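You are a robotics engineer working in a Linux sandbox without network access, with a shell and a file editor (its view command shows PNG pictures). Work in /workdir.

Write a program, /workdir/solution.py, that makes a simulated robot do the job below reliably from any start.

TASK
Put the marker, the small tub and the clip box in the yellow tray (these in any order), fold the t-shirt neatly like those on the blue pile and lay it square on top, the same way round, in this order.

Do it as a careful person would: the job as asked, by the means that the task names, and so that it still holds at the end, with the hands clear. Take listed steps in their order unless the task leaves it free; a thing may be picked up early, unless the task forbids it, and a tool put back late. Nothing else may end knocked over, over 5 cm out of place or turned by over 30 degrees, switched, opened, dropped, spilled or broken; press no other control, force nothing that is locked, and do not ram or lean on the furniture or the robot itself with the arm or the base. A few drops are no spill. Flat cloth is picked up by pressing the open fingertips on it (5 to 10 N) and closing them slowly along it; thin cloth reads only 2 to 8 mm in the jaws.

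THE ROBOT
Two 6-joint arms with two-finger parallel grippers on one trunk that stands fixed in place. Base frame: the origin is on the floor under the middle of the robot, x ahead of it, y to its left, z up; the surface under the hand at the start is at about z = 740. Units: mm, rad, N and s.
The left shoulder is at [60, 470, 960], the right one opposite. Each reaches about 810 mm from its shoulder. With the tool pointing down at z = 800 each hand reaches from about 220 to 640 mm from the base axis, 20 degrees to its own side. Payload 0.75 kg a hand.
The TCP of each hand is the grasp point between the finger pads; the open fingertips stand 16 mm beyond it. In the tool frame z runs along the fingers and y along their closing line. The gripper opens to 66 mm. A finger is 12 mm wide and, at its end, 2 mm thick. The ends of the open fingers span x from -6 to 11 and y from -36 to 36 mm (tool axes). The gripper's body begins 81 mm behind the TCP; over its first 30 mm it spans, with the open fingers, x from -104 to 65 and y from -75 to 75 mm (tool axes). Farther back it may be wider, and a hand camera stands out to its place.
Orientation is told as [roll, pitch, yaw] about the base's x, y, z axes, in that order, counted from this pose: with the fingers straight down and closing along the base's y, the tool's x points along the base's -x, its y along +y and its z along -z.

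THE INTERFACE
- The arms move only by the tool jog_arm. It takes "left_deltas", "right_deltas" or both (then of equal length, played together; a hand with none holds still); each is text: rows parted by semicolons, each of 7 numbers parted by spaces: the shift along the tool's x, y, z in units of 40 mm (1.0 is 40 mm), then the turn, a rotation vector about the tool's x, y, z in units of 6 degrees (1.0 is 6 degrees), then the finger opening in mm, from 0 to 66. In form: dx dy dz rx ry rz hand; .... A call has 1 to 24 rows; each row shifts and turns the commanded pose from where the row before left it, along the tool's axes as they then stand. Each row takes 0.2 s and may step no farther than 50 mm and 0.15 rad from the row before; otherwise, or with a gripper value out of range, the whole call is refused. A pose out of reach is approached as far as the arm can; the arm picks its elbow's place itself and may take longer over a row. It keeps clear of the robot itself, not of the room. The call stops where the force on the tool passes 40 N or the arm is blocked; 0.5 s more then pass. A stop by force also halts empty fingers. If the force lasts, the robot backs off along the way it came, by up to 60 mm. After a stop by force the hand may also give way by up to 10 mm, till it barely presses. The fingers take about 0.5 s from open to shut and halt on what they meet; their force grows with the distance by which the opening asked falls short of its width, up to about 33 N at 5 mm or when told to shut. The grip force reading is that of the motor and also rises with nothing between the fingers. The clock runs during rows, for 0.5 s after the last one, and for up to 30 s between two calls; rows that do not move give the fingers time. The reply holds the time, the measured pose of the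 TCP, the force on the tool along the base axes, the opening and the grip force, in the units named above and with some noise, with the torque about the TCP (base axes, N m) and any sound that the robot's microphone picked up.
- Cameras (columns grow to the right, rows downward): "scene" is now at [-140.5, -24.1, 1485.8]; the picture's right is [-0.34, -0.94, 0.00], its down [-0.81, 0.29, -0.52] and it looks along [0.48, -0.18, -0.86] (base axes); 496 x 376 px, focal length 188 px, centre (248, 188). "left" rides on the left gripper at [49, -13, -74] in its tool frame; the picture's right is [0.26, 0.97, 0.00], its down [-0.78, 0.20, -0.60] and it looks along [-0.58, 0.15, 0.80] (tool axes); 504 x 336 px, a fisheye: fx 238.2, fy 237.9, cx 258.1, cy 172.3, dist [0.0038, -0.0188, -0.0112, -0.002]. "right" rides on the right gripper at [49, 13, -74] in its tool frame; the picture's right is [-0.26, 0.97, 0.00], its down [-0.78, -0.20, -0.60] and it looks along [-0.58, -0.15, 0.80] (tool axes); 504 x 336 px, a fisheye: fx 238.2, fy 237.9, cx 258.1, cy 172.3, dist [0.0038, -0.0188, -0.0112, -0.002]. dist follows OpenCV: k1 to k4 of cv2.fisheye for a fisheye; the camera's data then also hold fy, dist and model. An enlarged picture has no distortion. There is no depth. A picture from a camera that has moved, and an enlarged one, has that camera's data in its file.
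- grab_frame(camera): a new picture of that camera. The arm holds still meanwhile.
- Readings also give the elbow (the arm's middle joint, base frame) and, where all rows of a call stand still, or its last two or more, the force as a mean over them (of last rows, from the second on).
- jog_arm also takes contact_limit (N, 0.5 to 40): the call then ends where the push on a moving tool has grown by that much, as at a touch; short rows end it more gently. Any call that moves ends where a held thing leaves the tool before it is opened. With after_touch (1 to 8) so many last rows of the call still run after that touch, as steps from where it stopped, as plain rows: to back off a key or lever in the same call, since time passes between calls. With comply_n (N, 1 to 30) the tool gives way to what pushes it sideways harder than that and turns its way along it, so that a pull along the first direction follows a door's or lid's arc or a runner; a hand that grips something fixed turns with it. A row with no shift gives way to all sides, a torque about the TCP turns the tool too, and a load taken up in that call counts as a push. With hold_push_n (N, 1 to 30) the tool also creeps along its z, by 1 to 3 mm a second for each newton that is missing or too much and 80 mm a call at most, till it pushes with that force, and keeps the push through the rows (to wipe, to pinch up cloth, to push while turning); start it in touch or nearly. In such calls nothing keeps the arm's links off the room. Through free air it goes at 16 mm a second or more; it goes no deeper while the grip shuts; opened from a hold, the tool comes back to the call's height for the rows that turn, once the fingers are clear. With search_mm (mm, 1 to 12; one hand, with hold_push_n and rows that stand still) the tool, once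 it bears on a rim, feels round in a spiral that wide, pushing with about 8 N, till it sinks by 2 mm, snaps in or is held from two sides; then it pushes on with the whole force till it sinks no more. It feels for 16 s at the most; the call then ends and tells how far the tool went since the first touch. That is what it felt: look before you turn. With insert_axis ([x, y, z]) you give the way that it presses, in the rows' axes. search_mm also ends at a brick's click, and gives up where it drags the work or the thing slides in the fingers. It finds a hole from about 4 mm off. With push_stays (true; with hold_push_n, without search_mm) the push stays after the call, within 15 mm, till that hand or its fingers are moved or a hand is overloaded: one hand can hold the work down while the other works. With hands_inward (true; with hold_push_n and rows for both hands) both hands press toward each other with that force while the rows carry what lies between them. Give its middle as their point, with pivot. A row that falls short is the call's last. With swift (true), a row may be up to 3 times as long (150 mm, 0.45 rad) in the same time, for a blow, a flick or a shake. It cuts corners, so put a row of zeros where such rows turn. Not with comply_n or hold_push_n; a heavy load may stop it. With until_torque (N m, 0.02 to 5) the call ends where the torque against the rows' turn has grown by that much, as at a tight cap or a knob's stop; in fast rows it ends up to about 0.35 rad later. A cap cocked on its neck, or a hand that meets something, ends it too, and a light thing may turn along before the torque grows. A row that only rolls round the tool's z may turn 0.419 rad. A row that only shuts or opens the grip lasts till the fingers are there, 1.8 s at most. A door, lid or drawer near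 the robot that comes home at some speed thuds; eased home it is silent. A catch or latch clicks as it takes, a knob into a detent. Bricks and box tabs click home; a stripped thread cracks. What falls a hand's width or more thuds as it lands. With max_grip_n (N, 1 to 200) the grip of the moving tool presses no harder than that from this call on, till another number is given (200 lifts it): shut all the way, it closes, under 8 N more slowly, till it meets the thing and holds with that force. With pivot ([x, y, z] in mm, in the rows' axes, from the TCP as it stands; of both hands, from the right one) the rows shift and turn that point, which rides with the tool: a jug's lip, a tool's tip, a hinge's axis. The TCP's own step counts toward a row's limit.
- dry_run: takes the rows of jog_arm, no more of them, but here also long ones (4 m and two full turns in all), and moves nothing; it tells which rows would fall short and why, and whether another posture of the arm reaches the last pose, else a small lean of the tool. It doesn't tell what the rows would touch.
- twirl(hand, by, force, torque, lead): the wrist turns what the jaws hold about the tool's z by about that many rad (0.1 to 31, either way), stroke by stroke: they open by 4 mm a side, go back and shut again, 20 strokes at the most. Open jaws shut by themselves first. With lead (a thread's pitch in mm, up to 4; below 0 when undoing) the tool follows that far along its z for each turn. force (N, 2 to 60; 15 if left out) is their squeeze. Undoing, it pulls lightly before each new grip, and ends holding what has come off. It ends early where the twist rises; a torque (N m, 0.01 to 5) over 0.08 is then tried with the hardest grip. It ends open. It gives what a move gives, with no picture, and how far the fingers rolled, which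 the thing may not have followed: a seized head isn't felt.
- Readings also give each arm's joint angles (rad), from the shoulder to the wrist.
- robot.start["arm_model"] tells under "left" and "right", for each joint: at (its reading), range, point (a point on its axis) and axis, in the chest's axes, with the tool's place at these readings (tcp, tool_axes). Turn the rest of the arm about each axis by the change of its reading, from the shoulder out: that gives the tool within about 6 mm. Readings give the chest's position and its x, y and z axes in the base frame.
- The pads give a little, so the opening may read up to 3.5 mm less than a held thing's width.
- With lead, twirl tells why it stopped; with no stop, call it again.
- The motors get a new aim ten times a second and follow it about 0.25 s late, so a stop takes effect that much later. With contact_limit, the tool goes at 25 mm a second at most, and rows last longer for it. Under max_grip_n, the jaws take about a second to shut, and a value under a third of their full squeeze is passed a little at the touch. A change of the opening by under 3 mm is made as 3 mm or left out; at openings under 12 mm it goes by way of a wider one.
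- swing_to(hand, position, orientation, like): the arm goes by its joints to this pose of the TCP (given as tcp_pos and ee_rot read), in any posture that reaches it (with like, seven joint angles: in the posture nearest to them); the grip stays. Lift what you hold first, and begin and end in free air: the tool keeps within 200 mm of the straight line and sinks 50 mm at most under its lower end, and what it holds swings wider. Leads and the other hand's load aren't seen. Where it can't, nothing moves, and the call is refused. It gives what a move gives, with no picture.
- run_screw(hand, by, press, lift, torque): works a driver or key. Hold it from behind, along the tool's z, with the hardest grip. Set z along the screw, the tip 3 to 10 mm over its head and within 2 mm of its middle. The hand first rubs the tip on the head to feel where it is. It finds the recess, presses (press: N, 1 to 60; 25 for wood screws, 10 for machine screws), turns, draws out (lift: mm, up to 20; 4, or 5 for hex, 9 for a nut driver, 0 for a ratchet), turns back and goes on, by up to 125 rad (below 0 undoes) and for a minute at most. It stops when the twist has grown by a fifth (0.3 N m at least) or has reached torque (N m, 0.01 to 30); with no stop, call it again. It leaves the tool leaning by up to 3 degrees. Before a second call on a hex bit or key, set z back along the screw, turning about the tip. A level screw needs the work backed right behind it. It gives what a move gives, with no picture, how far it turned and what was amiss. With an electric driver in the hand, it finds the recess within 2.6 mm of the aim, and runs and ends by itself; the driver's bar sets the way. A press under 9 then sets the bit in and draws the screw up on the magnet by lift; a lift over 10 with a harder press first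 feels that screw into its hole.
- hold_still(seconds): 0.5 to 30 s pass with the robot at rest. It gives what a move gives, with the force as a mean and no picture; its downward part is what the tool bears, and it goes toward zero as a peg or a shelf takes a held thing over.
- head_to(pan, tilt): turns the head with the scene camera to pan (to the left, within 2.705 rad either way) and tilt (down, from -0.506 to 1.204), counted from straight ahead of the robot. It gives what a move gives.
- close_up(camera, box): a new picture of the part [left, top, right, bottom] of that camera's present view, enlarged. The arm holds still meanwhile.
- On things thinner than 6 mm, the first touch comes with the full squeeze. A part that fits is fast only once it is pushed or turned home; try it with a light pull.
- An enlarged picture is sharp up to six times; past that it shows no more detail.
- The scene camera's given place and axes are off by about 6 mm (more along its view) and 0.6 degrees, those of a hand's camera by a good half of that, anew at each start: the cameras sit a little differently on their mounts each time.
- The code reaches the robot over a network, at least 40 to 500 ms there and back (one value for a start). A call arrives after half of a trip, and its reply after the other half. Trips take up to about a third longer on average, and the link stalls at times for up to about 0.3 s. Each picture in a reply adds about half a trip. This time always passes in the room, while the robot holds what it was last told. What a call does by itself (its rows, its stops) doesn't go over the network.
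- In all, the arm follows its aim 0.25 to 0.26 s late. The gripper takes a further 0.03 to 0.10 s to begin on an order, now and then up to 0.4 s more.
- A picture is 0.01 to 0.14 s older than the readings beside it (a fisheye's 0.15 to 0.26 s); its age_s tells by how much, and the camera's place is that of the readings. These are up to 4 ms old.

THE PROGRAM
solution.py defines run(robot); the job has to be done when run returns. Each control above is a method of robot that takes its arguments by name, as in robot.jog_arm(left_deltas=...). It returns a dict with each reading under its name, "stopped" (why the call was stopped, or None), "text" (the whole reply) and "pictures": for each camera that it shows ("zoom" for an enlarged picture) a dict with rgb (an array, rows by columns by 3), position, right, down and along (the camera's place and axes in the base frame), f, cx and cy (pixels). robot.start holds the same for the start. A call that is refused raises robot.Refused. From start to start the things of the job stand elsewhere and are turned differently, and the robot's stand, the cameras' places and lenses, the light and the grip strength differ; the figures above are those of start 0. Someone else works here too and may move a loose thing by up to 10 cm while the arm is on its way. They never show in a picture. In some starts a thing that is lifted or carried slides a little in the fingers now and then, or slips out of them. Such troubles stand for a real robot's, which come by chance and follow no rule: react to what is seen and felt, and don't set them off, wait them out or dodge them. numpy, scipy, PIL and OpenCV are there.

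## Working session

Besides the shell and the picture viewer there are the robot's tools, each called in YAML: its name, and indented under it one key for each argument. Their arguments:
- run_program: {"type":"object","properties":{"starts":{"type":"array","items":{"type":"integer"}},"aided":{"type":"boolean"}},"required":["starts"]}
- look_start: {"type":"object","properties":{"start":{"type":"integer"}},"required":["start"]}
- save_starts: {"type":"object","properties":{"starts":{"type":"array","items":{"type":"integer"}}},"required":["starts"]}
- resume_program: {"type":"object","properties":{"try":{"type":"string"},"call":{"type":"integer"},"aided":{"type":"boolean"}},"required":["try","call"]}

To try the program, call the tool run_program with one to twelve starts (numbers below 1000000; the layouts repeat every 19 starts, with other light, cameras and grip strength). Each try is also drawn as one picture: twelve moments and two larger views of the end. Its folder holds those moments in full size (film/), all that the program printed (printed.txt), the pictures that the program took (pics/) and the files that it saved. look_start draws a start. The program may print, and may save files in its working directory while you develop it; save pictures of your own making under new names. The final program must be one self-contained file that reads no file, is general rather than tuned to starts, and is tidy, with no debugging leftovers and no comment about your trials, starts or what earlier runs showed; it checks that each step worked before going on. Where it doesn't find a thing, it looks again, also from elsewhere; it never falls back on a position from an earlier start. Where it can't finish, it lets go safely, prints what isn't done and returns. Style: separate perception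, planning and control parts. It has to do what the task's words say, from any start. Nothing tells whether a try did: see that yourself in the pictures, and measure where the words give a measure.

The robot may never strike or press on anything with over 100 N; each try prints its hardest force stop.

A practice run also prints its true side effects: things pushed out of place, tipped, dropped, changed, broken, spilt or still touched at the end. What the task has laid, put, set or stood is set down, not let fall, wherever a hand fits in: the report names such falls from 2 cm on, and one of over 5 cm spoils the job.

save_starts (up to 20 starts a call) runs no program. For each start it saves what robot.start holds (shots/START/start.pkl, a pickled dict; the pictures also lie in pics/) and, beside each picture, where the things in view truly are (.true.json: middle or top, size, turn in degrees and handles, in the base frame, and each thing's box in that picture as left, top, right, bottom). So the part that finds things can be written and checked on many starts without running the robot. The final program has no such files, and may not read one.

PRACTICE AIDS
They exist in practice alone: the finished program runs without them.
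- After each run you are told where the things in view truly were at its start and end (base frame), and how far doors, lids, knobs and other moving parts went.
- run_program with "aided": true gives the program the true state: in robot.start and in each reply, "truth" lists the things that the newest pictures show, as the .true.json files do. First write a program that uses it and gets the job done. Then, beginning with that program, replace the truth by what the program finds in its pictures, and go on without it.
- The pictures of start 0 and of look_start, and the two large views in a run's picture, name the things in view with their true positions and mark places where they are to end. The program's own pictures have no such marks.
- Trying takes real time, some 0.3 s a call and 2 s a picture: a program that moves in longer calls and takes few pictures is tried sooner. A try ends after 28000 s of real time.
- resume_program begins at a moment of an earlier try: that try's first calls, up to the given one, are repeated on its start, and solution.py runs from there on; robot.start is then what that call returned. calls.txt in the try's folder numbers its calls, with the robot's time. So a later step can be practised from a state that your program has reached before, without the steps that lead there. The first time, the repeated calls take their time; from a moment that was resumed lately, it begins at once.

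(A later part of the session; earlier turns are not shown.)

```bash
cd /workdir; cat p/b1_things.py p/c1_things.py; cat tmp/fin.py tmp/cross.py meas.py ms.py; ls runs; ls runs/020* | head -40
```

```text
# ---------------------------------------------------------------- perception: the tray and the small things

@dataclass(frozen=True)
class Kind:
    """A thing known by the hue of its coloured part: a block with round corners, longest along u."""
    name: str
    hues: tuple
    size: tuple
    corner: float
    heights: tuple

    def coloured(self, rgb):
        hue, saturation, value = channels(cv2.cvtColor(rgb.astype(np.float32), cv2.COLOR_RGB2HSV))
        return ((hue - self.hues[0]) % 360 < self.hues[1] - self.hues[0]) & (saturation > 0.62) & (value > 30)

    def distance(self, frame, xy):
        """How far the points lie outside the thing."""
        beyond = abs(frame.local(xy)) - vec(*self.size) / 2 + self.corner
        return norm(np.maximum(beyond, 0)) + np.minimum(beyond.max(-1), 0) - self.corner

    def extent(self, frame, eye, level):
        """How far the thing, seen from eye against the level, extends in each of the compass directions."""
        own = abs(COMPASS @ frame.axes.T) @ (vec(*self.size) / 2 - self.corner) + self.corner
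        scales = (eye[2] - level) / (eye[2] - TABLE - vec(*self.heights))
        return COMPASS @ eye[:2] + np.outer(scales, COMPASS @ (frame.origin - eye[:2]) + own).max(0)


COMPASS = toward(np.arange(0.0, 360.0, 10.0)).T
TRAY = Kind('tray', (33, 58), (220, 150), 10, (2, 30))
TUB = Kind('small tub', (100, 165), (50, 50), 25, (36, 47))
BOX = Kind('clip box', (9, 31), (70, 45), 1, (1, 28))
MARKER = Kind('marker', (-15, 8), (118, 14), 3, (3, 16))


def locate(kind, camera):
    """The frame of the thing in this picture, or None."""
    grid, level = Map((TABLE_FRONT - 30, TABLE_BACK), (-350, TABLE_LEFT + 50), 1.0), TABLE + np.mean(kind.heights)
    layers, covered = grid.sample(camera, np.dstack([kind.coloured(camera.rgb), is_dark(camera.rgb)]).astype(np.float32), level)
    hidden = cv2.dilate((~covered | (layers[..., 1] > 0.5)).astype(np.uint8), np.ones((7, 7)))
    mask = cv2.morphologyEx((covered & (layers[..., 0] > 0.5)).astype(np.uint8), cv2.MORPH_OPEN, np.ones((3, 3)))
    best, least = None, 5.0
    for blob in blobs(cv2.morphologyEx(mask, cv2.MORPH_CLOSE, np.ones((9, 9))), 0.25 * np.prod(kind.size))[:3]:
        points = outline(grid, blob)
        outermost = points[np.argmax(points @ COMPASS.T, 0)]
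        extent, cut_off = np.sum(outermost * COMPASS, 1) + 0.5, grid.read(hidden, outermost) > 0.5

        def misfit(values):
            x, y, angle, swell = values
            excess = kind.extent(Frame((x, y), angle), camera.position, level) + swell - extent
            return np.r_[np.where(cut_off & (excess > 0), 0.03 * excess, excess), swell, swell]

        middle, long_way, _ = main_axis(grid.xy[blob])
        fit = least_squares(misfit, vec(*middle, long_way + 90, 0), loss='cauchy', f_scale=2.5)
        error = np.percentile(abs(fit.fun), 70) + 0.5 * abs(fit.x[3])
        if error < least and cut_off.mean() < 0.6:
            best, least = Frame(fit.x[:2], wrap(fit.x[2], 180)), error
    return best


# ---------------------------------------------------------------- planning: the tray and the small things

@dataclass(frozen=True)
class Item:
    """How a small thing is taken: its width, the fingertips' height, the jaws' opening, the turns from its length
    and the shifts along it that a grasp may have, and its place (u, v) in the tray."""
    kind: Kind
    width: float
    height: float
    opening: float
    turns: tuple
    shifts: tuple
    slot: tuple
    rolls: bool = False


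ITEMS = (Item(TUB, 49, 16, 66, tuple(range(-90, 90, 10)), (0,), (55, 25)),
         Item(BOX, 44, 6, 64, (0, -8, 8), (0, -12, 12), (-45, 22)),
         Item(MARKER, 17, 4, 42, (0, -10, 10, -20, 20, -30, 30), (0, -15, 15, -30, 30, -45, 45), (0, -40), rolls=True))
TRAY_FLOOR = 4.0
TRAY_HANDLE = (108, 0)
TRAY_ASIDE = Frame((768, 457), 90)


@dataclass(frozen=True)
class Grasp:
    """shift is the grasp's distance from the thing's middle along the yaw; lean is (ahead, to the left)."""
    xy: np.ndarray
    yaw: float
    shift: float
    lean: np.ndarray

    def above(self, height):
        return at(self.xy, height), self.yaw, self.lean[0] * toward(self.yaw) + self.lean[1] * toward(self.yaw + 90)


def plan_grasp(item, frame, others):
    """The grasp of the left hand that is within reach, leans least and keeps clear of the others (kind, frame)."""
    leans = np.stack(np.meshgrid(np.arange(-45.0, 46), np.arange(-40.0, 41)), -1).reshape(-1, 2)
    outward, best = azimuth(LEFT, frame.origin), (np.inf, None)
    for turn in item.turns:
        yaw = outward + wrap(frame.angle - 90 + turn - outward, 180)
        axes = np.array([toward(yaw), toward(yaw + 90)])
        for shift in item.shifts:
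            xy = frame.place((shift, 0))
            fingers = xy + np.outer([-1, 1], axes[1]) * (item.opening / 2 + 4)
            crowding = sum(np.maximum(12 - kind.distance(other, fingers), 0).sum() for kind, other in others)
            beyond, straight, stretched = strain(LEFT, at(xy, item.height), leans @ axes)
            costs = (3 * beyond + straight + stretched + abs(leans) @ (0.05, 0.15 if item.rolls else 0.4) + 2 * crowding
                     + 0.1 * abs(shift) + (0.01 * abs(yaw - outward) if item.kind is TUB else 0.2 * abs(turn)))
            k = np.argmin(costs)
            if costs[k] < best[0] and beyond[k] < 25:
                best = costs[k], Grasp(xy, yaw, np.copysign(shift, (xy - frame.origin) @ axes[0]), leans[k])
    if best[1] is None:
        raise Failure(f'the {item.kind.name} is out of reach')
    return best[1]


def plan_set_down(item, grasp, tray):
    """The hand's pose that sets the thing level in its place in the tray."""
    slot = tray.place(item.slot)
    if item.kind is TUB:
        yaw = grasp.yaw + azimuth(LEFT, slot) - azimuth(LEFT, grasp.xy)
    else:
        yaw = grasp.yaw + wrap(tray.angle - 90 - grasp.yaw, 180)
    return Grasp(slot + grasp.shift * toward(yaw), yaw, grasp.shift, grasp.lean * (1, not item.rolls))


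def lies_in(tray, kind, frame):
    ends = frame.place(np.outer([-1, 1], ((kind.size[0] - kind.size[1]) / 2, 0)))
    return TRAY.distance(tray, ends).max() < 4 - kind.size[1] / 2
import sys; sys.path.insert(0,'.')
from meas import *
# fin.py RUN [starts]
run=sys.argv[1]
ds=sorted(glob.glob(f'runs/{run}*'),key=lambda d:int(re.findall(r'start(\d+)',d)[0]))
if len(sys.argv)>2: ds=[d for d in ds if re.findall(r'start(\d+)',d)[0] in sys.argv[2].split(',')]
ims=[];lab=[]
for d in ds:
    s=re.findall(r'start(\d+)',d)[0]
    f=glob.glob(d+'/m*_final.pkl')
    if not f: continue
    c,T=cam(f[-1]); P=[t for t in T if t['name'].startswith('folded')]
    t=[t for t in T if t['name']=='work t-shirt'][0]
    if P:
        p=max(P,key=lambda t:t['centre'][2])
        if p['centre'][2]<760: print('only bottom')
    else:
        last=[x for x in sorted(glob.glob(d+'/m*_pile.pkl')) if x<f[-1]][-1]
        p=max([t for t in cam(last)[1] if t['name'].startswith('folded')],key=lambda t:t['centre'][2])
    fr=Frame(p['centre'][:2],p['yaw']+90); fr=Frame(fr.place((0,-186)),fr.angle)
    print(s,'top',t['top_z']-779,'corners',fr.local(t['corners']).round().tolist(),'own',fr.local(t['own_corners']).round().tolist())
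    ims.append(box(framed(c,fr,792))); lab.append(s)
print(t)
cv2.imwrite('tmp/b.png',sheet(ims,4,lab))
import sys; sys.path.insert(0,'.')
from meas import *
run=sys.argv[1]
ds=sorted(glob.glob(f'runs/{run}*'),key=lambda d:int(re.findall(r'start(\d+)',d)[0]))
if len(sys.argv)>2: ds=[d for d in ds if re.findall(r'start(\d+)',d)[0] in sys.argv[2].split(',')]
def ascam(l):
    c=object.__new__(Camera); c.__dict__.update(l['cam']); return c
A=[];B=[];la=[];lb=[]
for d in ds:
    s=re.findall(r'start(\d+)',d)[0]
    F=sorted(glob.glob(d+'/m*_see.pkl'))
    if len(F)<3: continue
    for f,out,lab,grid,z in ((F[1],A,la,Map((170,800),(-300,560),1.75),744),(F[2],B,lb,Map((170,700),(-160,560),1.45),750)):
        L=pickle.load(open(f,'rb')); out.append(grid.view([ascam(l) for l in L],z)[:,:,::-1].copy()); lab.append(s)
        t=[t for t in L[-1]['truth'] if t['name']=='work t-shirt'][0]
        if out is B: print(s,t['top_z']-740,t['own_corners'])
cv2.imwrite('tmp/a.png',sheet(A,4,la)); cv2.imwrite('tmp/b.png',sheet(B,4,lb))
import sys,glob,pickle,cv2,re,numpy as np
from viz import sheet
g={'__name__':'builtins'}
for f in 'a_base b_see b1_things b2_cloth'.split(): exec(open(f'p/{f}.py').read(),g)
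globals().update(g)
def cam(f):
    d=pickle.load(open(f,'rb')); c=object.__new__(Camera); c.__dict__.update(d['cam']); return c,d['truth']
def framed(c,fr,z,U=(230,-230),V=(-70,440),s=1.):
    uv=np.stack(np.meshgrid(np.arange(U[0],U[1],-s),np.arange(V[0],V[1],s)),-1)
    xy=fr.place(uv); px=c.project(np.dstack([xy,np.full(xy.shape[:2],z)])).astype(np.float32)-.5
    return cv2.remap(c.rgb,px,None,cv2.INTER_CUBIC)[:,:,::-1].copy()
def box(im,U=(230,-230),V=(-70,440),s=1.):
    o=im.copy()
    for d,col in ((0,(0,255,0)),(25,(0,0,255)),(-25,(0,0,255))):
        cv2.rectangle(o,(int((U[0]-143-d)/s),int((-d-V[0])/s)),(int((U[0]+143+d)/s),int((372+d-V[0])/s)),col,1)
    return cv2.addWeighted(o,.6,im,.4,0)
from viz import load
def zooms(d):
    cal=pickle.load(open(glob.glob(d+'/m01_cal.pkl')[0],'rb'))
    ts=[float(l.split()[1]) for l in open(d+'/calls.txt') if 'close_up' in l]
    fs=sorted(glob.glob(d+'/pics/*zoom.png'))
    assert len(ts)==len(fs),(len(ts),len(fs))
    return [(t,(lambda f=f:Camera(load(f)).remounted(cal[0]))) for t,f in zip(ts,fs)]
import sys,glob,cv2,re,numpy as np
from viz import sheet
# ms.py RUN pattern[,pattern] cols [out] [starts]
ds=sorted(glob.glob(f'runs/{sys.argv[1]}*'),key=lambda d:int(re.findall(r'start(\d+)',d)[0]))
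if len(sys.argv)>5: ds=[d for d in ds if re.findall(r'start(\d+)',d)[0] in sys.argv[5].split(',')]
cols=int(sys.argv[3]); ims=[];lab=[]
for d in ds:
    fs=sorted(f for p in sys.argv[2].split(',') for f in glob.glob(f'{d}/**/m??_*{p}*.png',recursive=True))
    for f in fs:
        im=cv2.imread(f)
        if 'top_' in f and im.shape[:2]==(514,720):
            o=im.copy()
            for x in range(200,940,100): r=int((940-x)/1.5); cv2.line(o,(0,r),(720,r),(0,0,255),1); cv2.putText(im,str(x),(0,r-2),0,.5,(0,0,255),1)
            for y in range(-600,440,100): r=int((440-y)/1.5); cv2.line(o,(r,0),(r,514),(0,0,255),1); cv2.putText(im,str(y),(r+2,14),0,.5,(0,0,255),1)
            im=cv2.addWeighted(o,.2,im,.8,0)
        s=1500/cols/im.shape[1]; ims.append(cv2.resize(im,None,fx=s,fy=s,interpolation=cv2.INTER_AREA if s<1 else cv2.INTER_CUBIC)); lab.append(re.findall(r'start(\d+)',d)[0]+' '+f.split('/')[-1][1:-4])
cv2.imwrite(sys.argv[4] if len(sys.argv)>4 else 'tmp/a.png',sheet(ims,cols,lab))
002_start1
003_start0
004_start0
005_start0
005_start5
005_start8
006_start0
006_start2
006_start3
006_start4
006_start6
006_start7
007_start0
007_start10
007_start11
007_start12
007_start2
007_start3
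007_start4
007_start6
007_start7
007_start9
008_start0
008_start3
008_start5
008_start8
009_start0
009_start2
009_start3
009_start4
009_start6
009_start7
010_start0
010_start2
010_start3
010_start4
010_start6
010_start7
011_start0
011_start2
011_start3
011_start4
011_start6
011_start7
011_start8
011_start9
012_start0
012_start2
012_start3
012_start4
012_start6
012_start7
013_start0
013_start2
013_start3
013_start4
013_start6
013_start7
014_start0
014_start10
014_start11
014_start12
014_start13
014_start16
014_start2
014_start3
014_start4
014_start6
014_start7
014_start9
015_start0
015_start10
015_start2
015_start6
015_start7
015_start9
016_start0
017_start10
018_start7
019_start0
019_start10
019_start11
019_start12
019_start13
019_start16
019_start2
019_start3
019_start4
019_start6
019_start7
019_start9
020_start0
020_start10
020_start11
020_start12
020_start13
020_start16
020_start2
020_start3
020_start4
020_start6
020_start7
020_start9
runs/020_start0:
calls.txt
film
film.png
log.txt
m01_cal.pkl
m02_pile.pkl
m03_see.pkl
m04_top.png
m05_see.pkl
m06_top.png
m07_see.pkl
m08_top.png
m09_pile.pkl
m10_pile.pkl
m11_see.pkl
m12_top.png
m13_final.pkl
m14_pile.pkl
m15_pile.pkl
pics
printed.txt
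solution.py

runs/020_start10:
calls.txt
film
film.png
log.txt
m01_cal.pkl
m02_pile.pkl
m03_see.pkl
m04_top.png
m05_see.pkl
m06_top.png
m07_pile.pkl
pics
printed.txt
solution.py
```

View /workdir/start0/pics/000_scene.png

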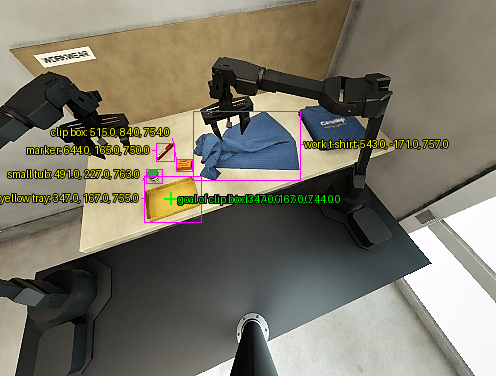

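```bash
cd /workdir; python3 tmp/fin.py 020; cp tmp/b.png tmp/fin020.png; python3 tmp/cross.py 020; cat runs/020_start6/printed.txt
```

```text
0 top 59.0 corners [[-116.0, 357.0], [-101.0, 42.0], [130.0, 42.0], [120.0, 366.0]] own [[42.0, 66.0], [47.0, 141.0], [25.0, 141.0], [-48.0, 141.0]]
3 top 68.0 corners [[-88.0, 388.0], [-141.0, 49.0], [130.0, 35.0], [130.0, 370.0]] own [[65.0, 86.0], [27.0, 146.0], [51.0, 147.0], [-54.0, 138.0]]
6 top 50.0 corners [[-97.0, 365.0], [-146.0, 41.0], [136.0, 46.0], [125.0, 370.0]] own [[29.0, 101.0], [-24.0, 79.0], [45.0, 128.0], [-40.0, 144.0]]
9 top 49.0 corners [[-97.0, 393.0], [-135.0, 43.0], [144.0, 45.0], [132.0, 370.0]] own [[108.0, 52.0], [50.0, 165.0], [19.0, 127.0], [-58.0, 156.0]]
11 top 52.0 corners [[-115.0, 396.0], [-124.0, 37.0], [129.0, 45.0], [114.0, 378.0]] own [[69.0, 110.0], [59.0, 212.0], [50.0, 120.0], [127.0, 117.0]]
12 top 61.0 corners [[-97.0, 337.0], [-153.0, 67.0], [182.0, 72.0], [133.0, 373.0]] own [[70.0, 64.0], [-54.0, 42.0], [33.0, 117.0], [81.0, 96.0]]
13 top 70.0 corners [[-115.0, 372.0], [-120.0, 60.0], [152.0, 58.0], [117.0, 373.0]] own [[76.0, 51.0], [-4.0, 119.0], [32.0, 171.0], [93.0, 114.0]]
16 top 45.0 corners [[-123.0, 372.0], [-124.0, 39.0], [131.0, 44.0], [115.0, 376.0]] own [[37.0, 65.0], [-6.0, 90.0], [66.0, 146.0], [-62.0, 154.0]]
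{'name': 'work t-shirt', 'centre': [400.0, -146.0, 793.0], 'corners': [[216.0, -228.0, 797.0], [540.0, -304.0, 784.0], [593.0, -54.0, 797.0], [266.0, 5.0, 794.0]], 'top_z': 824.0, 'own_corners': [[551.0, -141.0, 781.0], [517.0, -177.0, 781.0], [479.0, -95.0, 781.0], [442.0, -218.0, 799.0]], 'lies_open': 0.26, 'neck': [583.0, -188.0, 783.0]}
0 38.0 [[301.0, -16.0, 742.0], [282.0, 410.0, 743.0], [342.0, 509.0, 760.0], [368.0, -21.0, 742.0]]
2 35.0 [[307.0, 51.0, 742.0], [298.0, 398.0, 742.0], [334.0, 506.0, 763.0], [360.0, -4.0, 741.0]]
3 34.0 [[328.0, -4.0, 742.0], [328.0, 399.0, 752.0], [289.0, 482.0, 754.0], [407.0, -16.0, 741.0]]
4 40.0 [[298.0, 3.0, 742.0], [302.0, 383.0, 742.0], [332.0, 465.0, 758.0], [370.0, -38.0, 742.0]]
6 40.0 [[383.0, 49.0, 742.0], [383.0, 382.0, 741.0], [314.0, 470.0, 754.0], [336.0, -37.0, 746.0]]
7 37.0 [[338.0, 38.0, 741.0], [378.0, 417.0, 741.0], [267.0, 488.0, 759.0], [365.0, -66.0, 757.0]]
9 39.0 [[294.0, 44.0, 741.0], [345.0, 408.0, 741.0], [307.0, 474.0, 769.0], [380.0, -49.0, 742.0]]
11 44.0 [[351.0, 125.0, 742.0], [354.0, 434.0, 742.0], [280.0, 530.0, 748.0], [341.0, -9.0, 761.0]]
12 46.0 [[326.0, -3.0, 742.0], [276.0, 394.0, 742.0], [329.0, 485.0, 759.0], [359.0, -5.0, 749.0]]
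13 36.0 [[316.0, -3.0, 742.0], [303.0, 377.0, 748.0], [317.0, 498.0, 751.0], [369.0, 40.0, 745.0]]
16 45.0 [[317.0, -7.0, 742.0], [298.0, 395.0, 745.0], [317.0, 487.0, 753.0], [362.0, -25.0, 741.0]]
```

View /workdir/tmp/fin020.png

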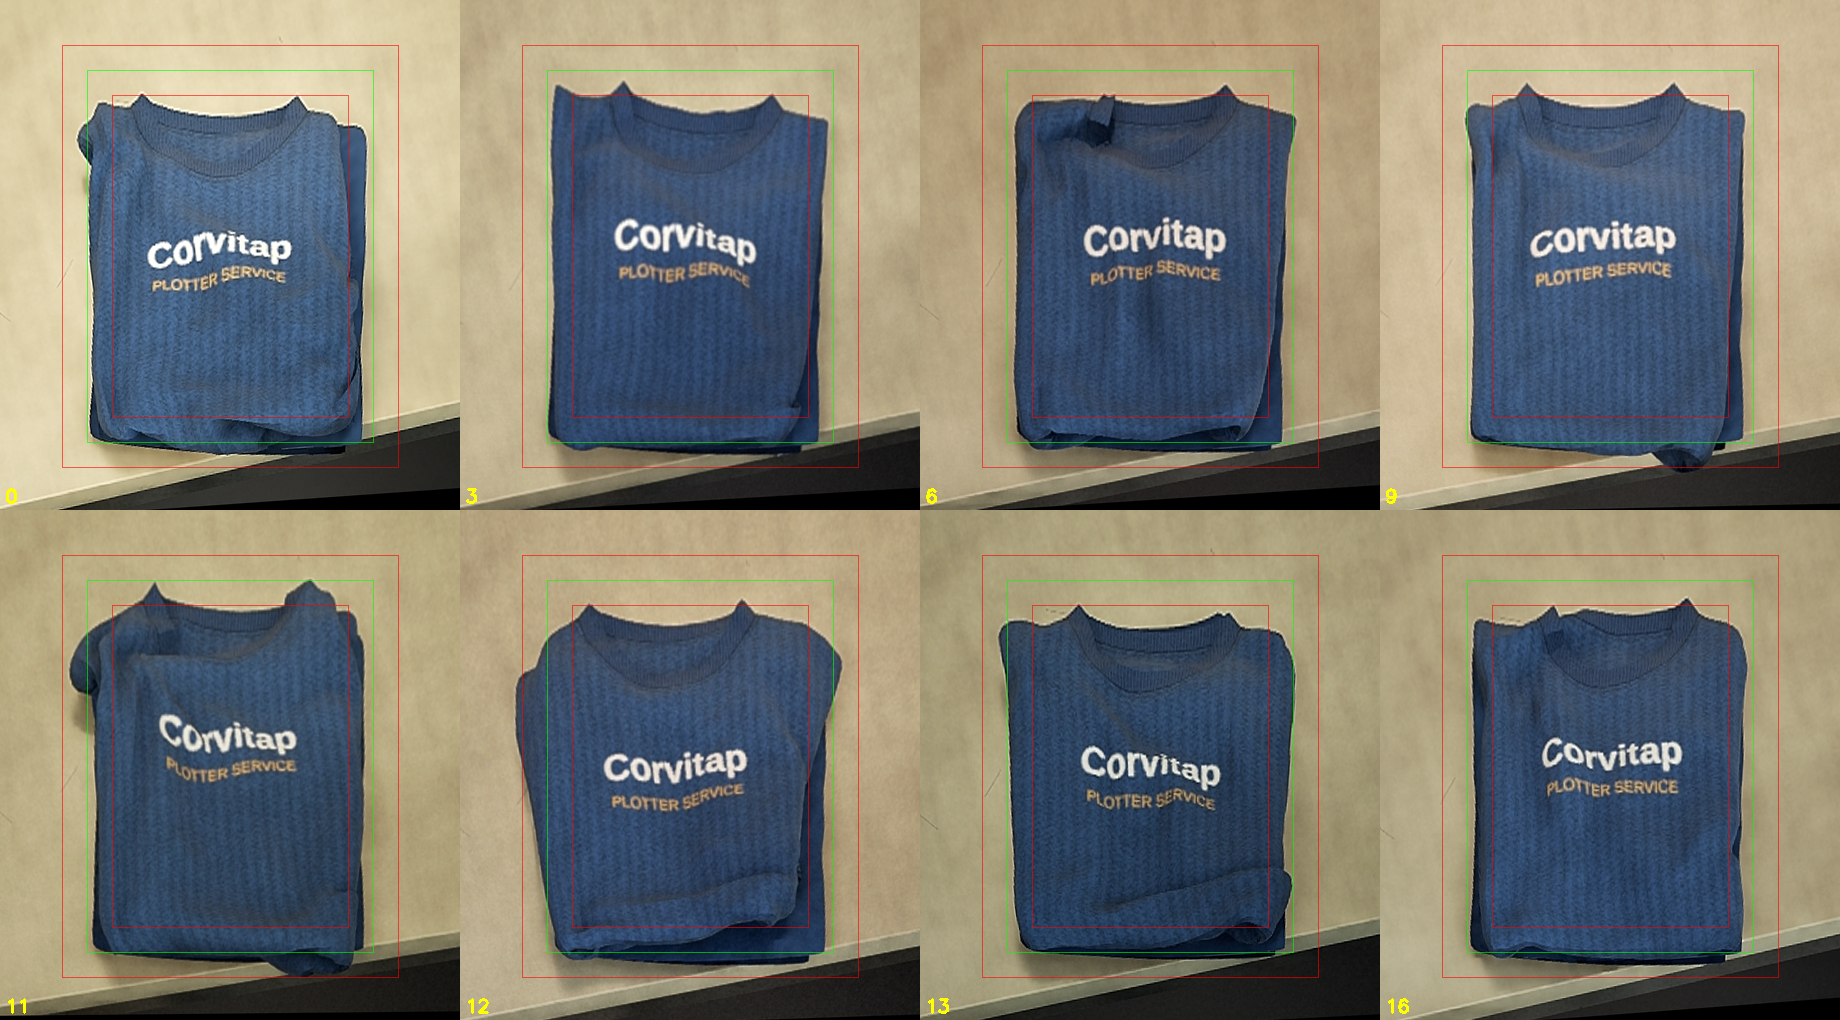

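View /workdir/tmp/a.png

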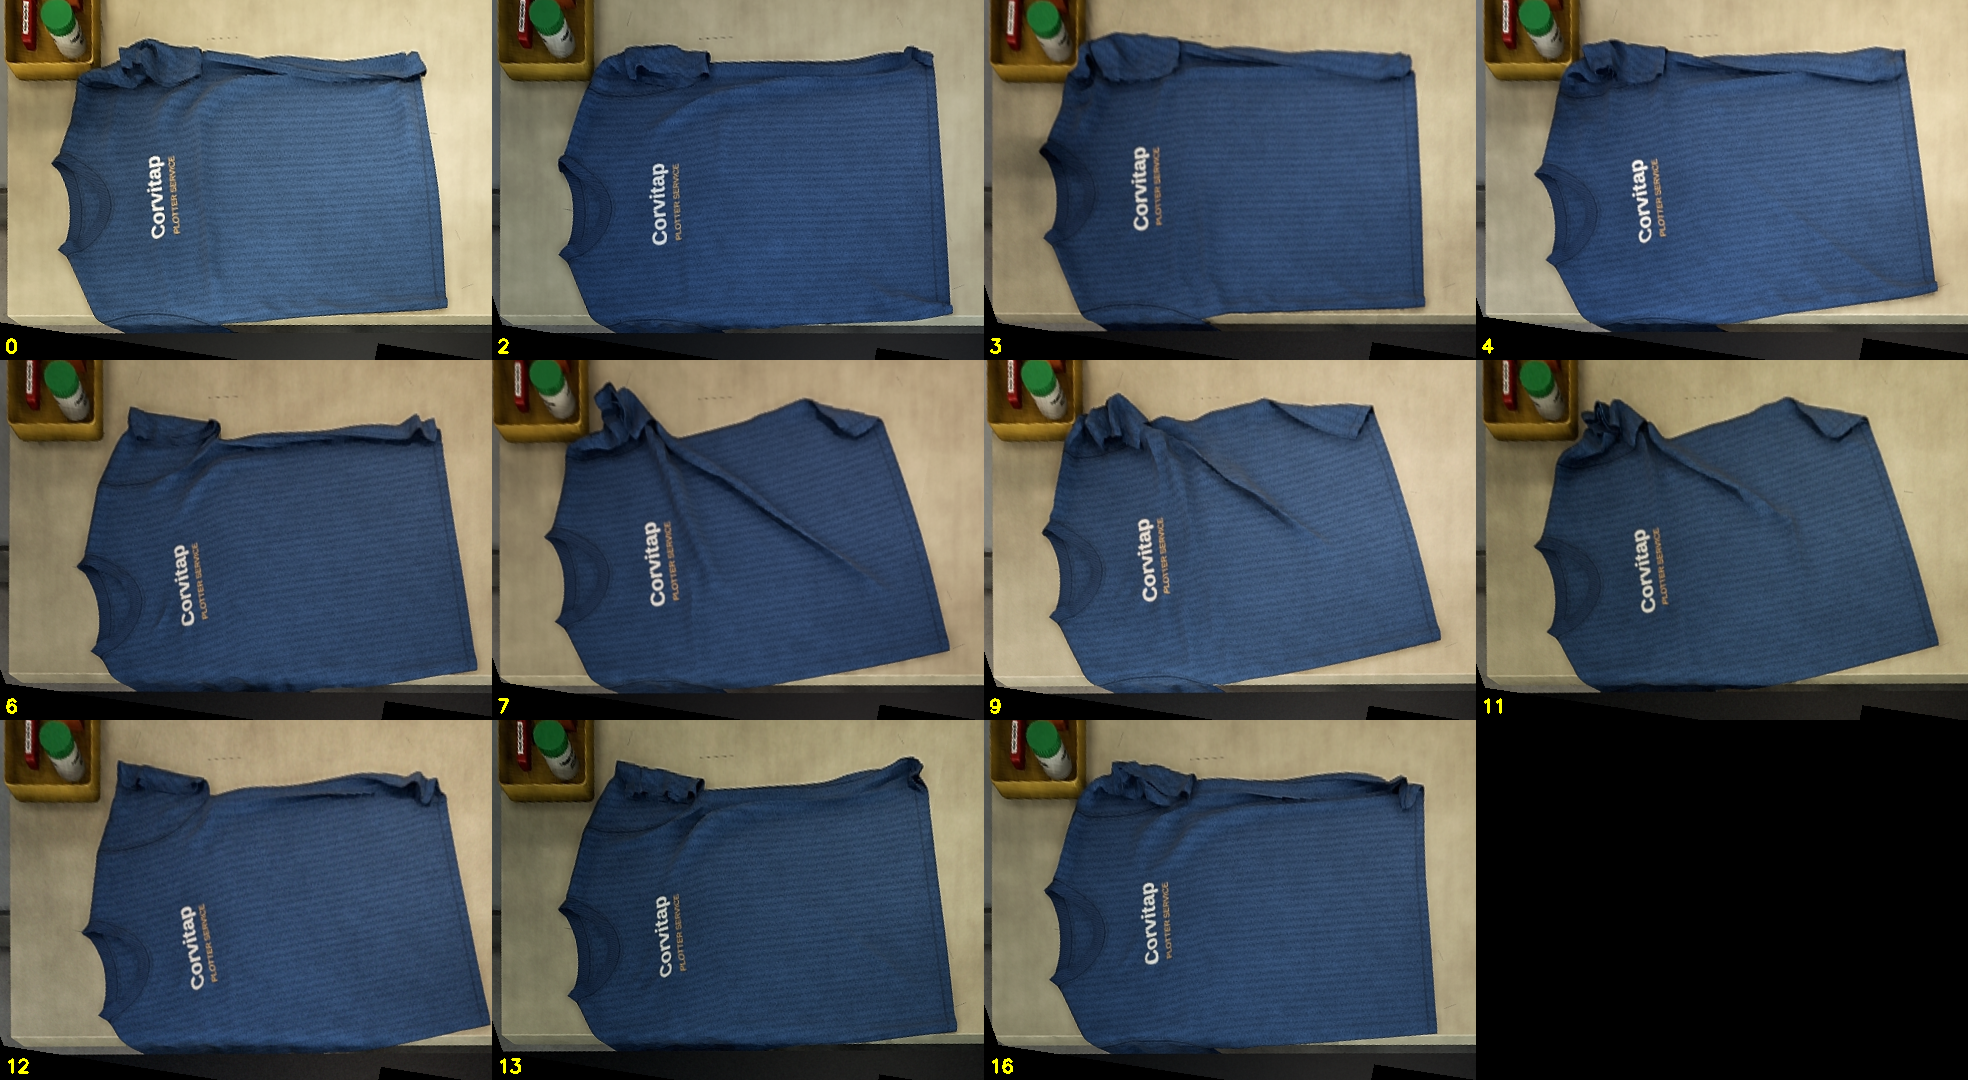

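View /workdir/tmp/b.png

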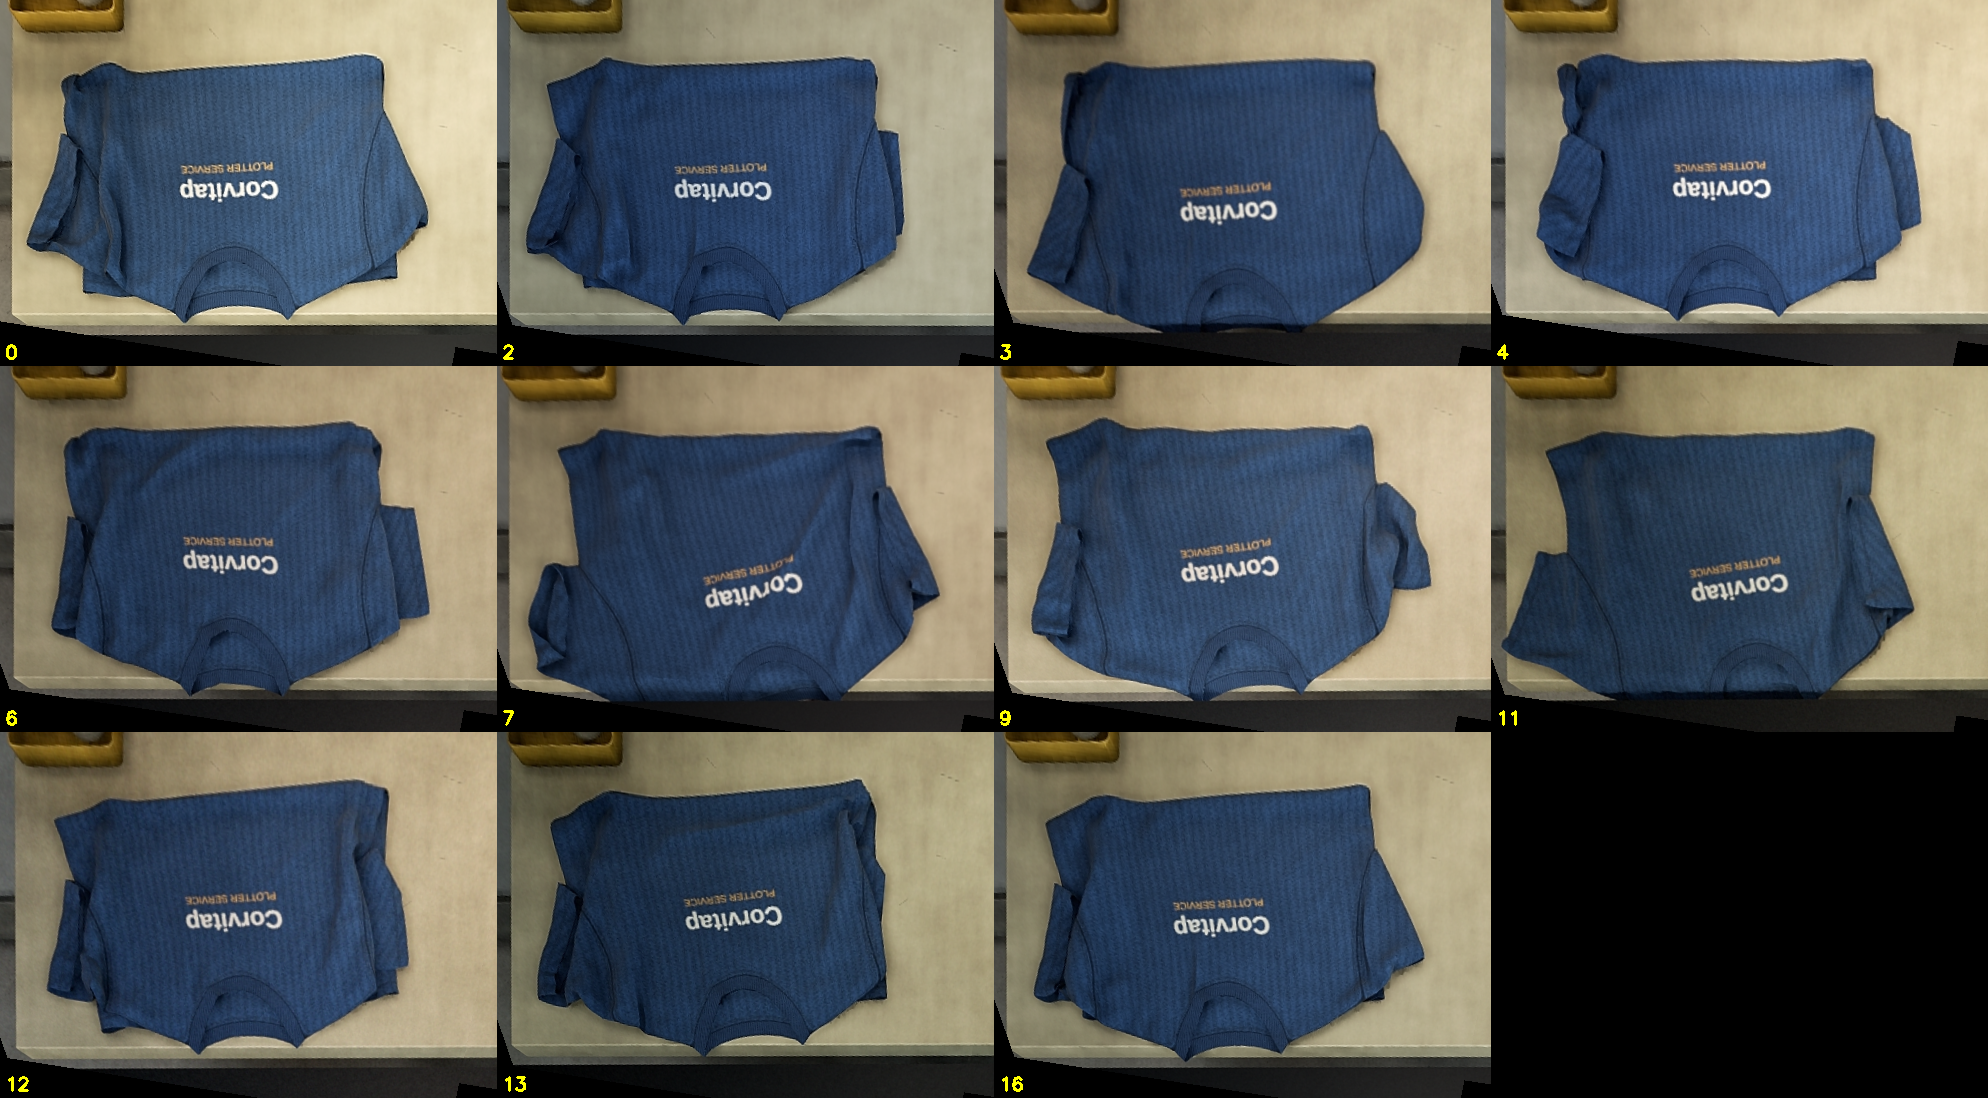

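```bash
cd /workdir; grep -E '^(##|END|LAID|!!)' runs/020_start6/log.txt | cut -c1-170; nproc; for r in 016_start0 017_start10 018_start7; do echo $r; tail -2 runs/$r/log.txt | cut -c1-200; head -3 runs/$r/calls.txt | cut -c1-150; done; cat mkres.py | head -30
```

```text
## Body.calibrate () call 0 t 0.0 real 0
## Tidying.fill () call 37 t 34.9 real 52
## Tidying.put_in  call 38 t 34.9 real 54
## Tidying.hover (small tub, F(507,252;-71.2), dict_items([(Kind(name='tray', hues=(33, 58), size=(220, 150), corner=10, heights=(2, 30))) call 38 t 34.9 real 54
## Tidying.find (tray) call 49 t 45.9 real 62
## Tidying.put_in  call 58 t 55.8 real 72
## Tidying.hover (clip box, F(511,138;-12.5), dict_items([(Kind(name='tray', hues=(33, 58), size=(220, 150), corner=10, heights=(2, 30))) call 58 t 55.8 real 72
## Tidying.find (tray) call 67 t 65.8 real 80
## Tidying.put_in  call 76 t 75.6 real 89
## Tidying.hover (marker, F(627,190;20.2), dict_items([(Kind(name='tray', hues=(33, 58), size=(220, 150), corner=10, heights=(2, 30))) call 76 t 75.6 real 89
## Tidying.find (tray) call 86 t 86.9 real 103
## Pile.find () call 95 t 96.3 real 110
## Tidying.find (tray) call 101 t 99.3 real 114
## Tidying.slide (F(768,457;90.0)) call 102 t 99.3 real 114
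## Tidying.find (tray) call 102 t 99.3 real 114
## Tidying.find (tray, [369.8 190.2], 250) call 103 t 99.3 real 115
## Tidying.find (tray) call 114 t 116.7 real 127
## Tidying.find (tray, [769.6 454.9], 250) call 115 t 116.7 real 128
## Folding.shake_out () call 116 t 116.7 real 128
## Folding.see (4) call 116 t 116.7 real 128
## Folding.pinch ({left:([421.2 -18.8], -35.0), right:([ 328.8 -401.2], -15.0)}, {left:1.5, right:1.5}) call 118 t 116.7 real 130
## Folding.see (4, 100) call 133 t 149.5 real 480
## Folding.fold_across (F(366,411;100.4)) call 136 t 151.2 real 484
## Folding.pinch ({left:([609.5  83.6], 0.4), right:([242.7  32.4], 10.4)}, {left:2.8, right:2.8}) call 136 t 151.2 real 484
## Folding.see_folded () call 161 t 194.9 real 887
## Folding.see (12, 180) call 161 t 194.9 real 887
## Pile.find () call 164 t 197.0 real 890
## Pile.draw (F(428,-147;-9.0), {right:(106, 45)}) call 170 t 200.2 real 897
## Pile.find ([ 428. -147.]) call 179 t 216.0 real 954
## Pile.draw (F(428,-147;-9.0), {left:(90, 110), right:(-60, -70)}) call 181 t 217.6 real 957
## Pile.find ([ 428. -147.]) call 191 t 229.2 real 993
## Folding.lay_on_pile () call 193 t 231.0 real 996
## Folding.see_folded () call 193 t 231.0 real 996
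## Folding.see (12, 180) call 193 t 231.0 real 996
## Folding.pinch ({left:([571.9  95.3], -181.4), right:([342.  100.8], 10.6)}, {left:2.6, right:5.0}, {right:[18.  -0.4]}) call 195 t 231.0 real 997
LAID F(619,-186;-10.2) print in pile frame [  1.4 -15.9] 1.9
## Pile.put_back () call 214 t 267.0 real 1482
## Pile.find ([ 421.4 -145.3]) call 214 t 267.0 real 1482
## Pile.push (left, (F(329,21;-11.9), F(318,-7;-7.8), F(310,-36;-3.6), F(304,-65;0.6), F(300,-95;4.7), F(298,-124;8.9), F(299,-154;13.1))) call 215 t 267.0 real 1483
## Pile.find ([ 452.7 -265. ]) call 221 t 277.5 real 1541
## Pile.push (right, (F(384,-132;20.7), F(404,-186;20.3), F(424,-241;19.8), F(443,-295;19.4), F(462,-350;19.0), F(480,-404;18.6), F(498,-459;18.1))) call 223 t 279.2 real
## Pile.find ([ 536.4 -597. ]) call 229 t 290.3 real 1620
## Pile.push (right, (F(523,-453;19.0), F(533,-479;17.9), F(544,-506;16.8), F(554,-533;15.7), F(563,-560;14.6), F(572,-587;13.5), F(580,-614;12.4))) call 231 t 291.9 real
## Pile.find ([ 589.3 -758.5]) call 237 t 302.6 real 1669
## Tidying.slide (F(370,191;-0.9)) call 239 t 304.2 real 1671
## Tidying.find (tray) call 239 t 304.2 real 1671
## Tidying.find (tray, [769.2 454.7], 250) call 240 t 304.2 real 1672
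## Tidying.find (tray) call 252 t 320.4 real 1689
## Tidying.find (tray, [362.3 192.2], 250) call 253 t 320.4 real 1690
## Tidying.fill () call 254 t 320.4 real 1690
END 1691
2
016_start0
  #16 t=20.0 r=12 n=5 {} L[635. 384. 843.] e[ -6.   1. -27.] a[1. 3. 0.] F[14. -2. -1.] w0.0 R[ 292. -560.  860.] e[ -8.   2. -10.] a[-1.  2. -1.] F[-0.  0. -3.] w0.0 
  #17 t=21.8 r=13 n=5 {} L[639. 383. 821.] e[-2. -0.  1.] a[1. 1. 0.] F[-5.  1.  0.] w0.0 R[ 300. -562.  822.] e[0. 1. 2.] a[-1.  0. -1.] F[ 1. -0.  2.] w0.0 
1 1.4 s jog_arm
2 4.1 s jog_arm
3 5.1 s jog_arm
017_start10
  #48 t=254.4 r=813 n=6 {'swift': True} L[343. 474. 968.] e[  3.  -6. -12.] a[-1.  1.  0.] F[ 1.  1. -3.] w45.1 R[ 341. -483.  974.] e[ 1. -3. -6.] a[1. 1. 0.] F[ 5. -1. -1.] w45.1 
## final call 49 t 254.4 {'centre': [437.0, -111.0, 752.0], 'corners': [[279.0, -224.0, 775.0], [580.0, -288.0, 754.0], [601.0, 17.0, 742.0], [308.0, 43.0, 760.0]], 'top_z': 790.0, 'own_corners': [[60
1 3.2 s swing_to
2 6.9 s swing_to
3 8.3 s head_to
018_start7
  #49 t=220.8 r=725 n=9 {'swift': True} L[338. 478. 968.] e[ -2.  -2. -12.] a[-0.  1. -0.] F[ 0.  0. -4.] w44.8 R[ 343. -479.  970.] e[  3.   1. -10.] a[1. 1. 1.] F[ 5. -1.  2.] w45.1 
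## final call 50 t 220.8 {'centre': [440.0, -117.0, 753.0], 'corners': [[270.0, -227.0, 756.0], [576.0, -287.0, 747.0], [613.0, -11.0, 752.0], [310.0, 34.0, 769.0]], 'top_z': 787.0, 'own_corners': [[6
1 2.9 s swing_to
2 6.4 s swing_to
3 7.7 s head_to
# mkres.py run:start:call:tag ...   -> p/x_res.py
import sys,pickle,glob,os
R={}
for a in sys.argv[1:]:
    run,st,call,tag=a.split(':'); d=f'runs/{run}_start{st}'
    t=[float(l.split()[1]) for l in open(d+'/calls.txt') if l.split()[0]==call][0]
    c=pickle.load(open((glob.glob(d+'/m01_cal.pkl') or glob.glob(f'cal/{st}.pkl'))[0],'rb'))
    R[t]=(c[0].round(4).tolist(),{h:v.round(4).tolist() for h,v in c[1].items()},{h:v.round(4).tolist() for h,v in c[2].items()},eval(tag))
    print(a,t)
open('p/x_res.py','w').write(f'RESUME={R}\n')
```

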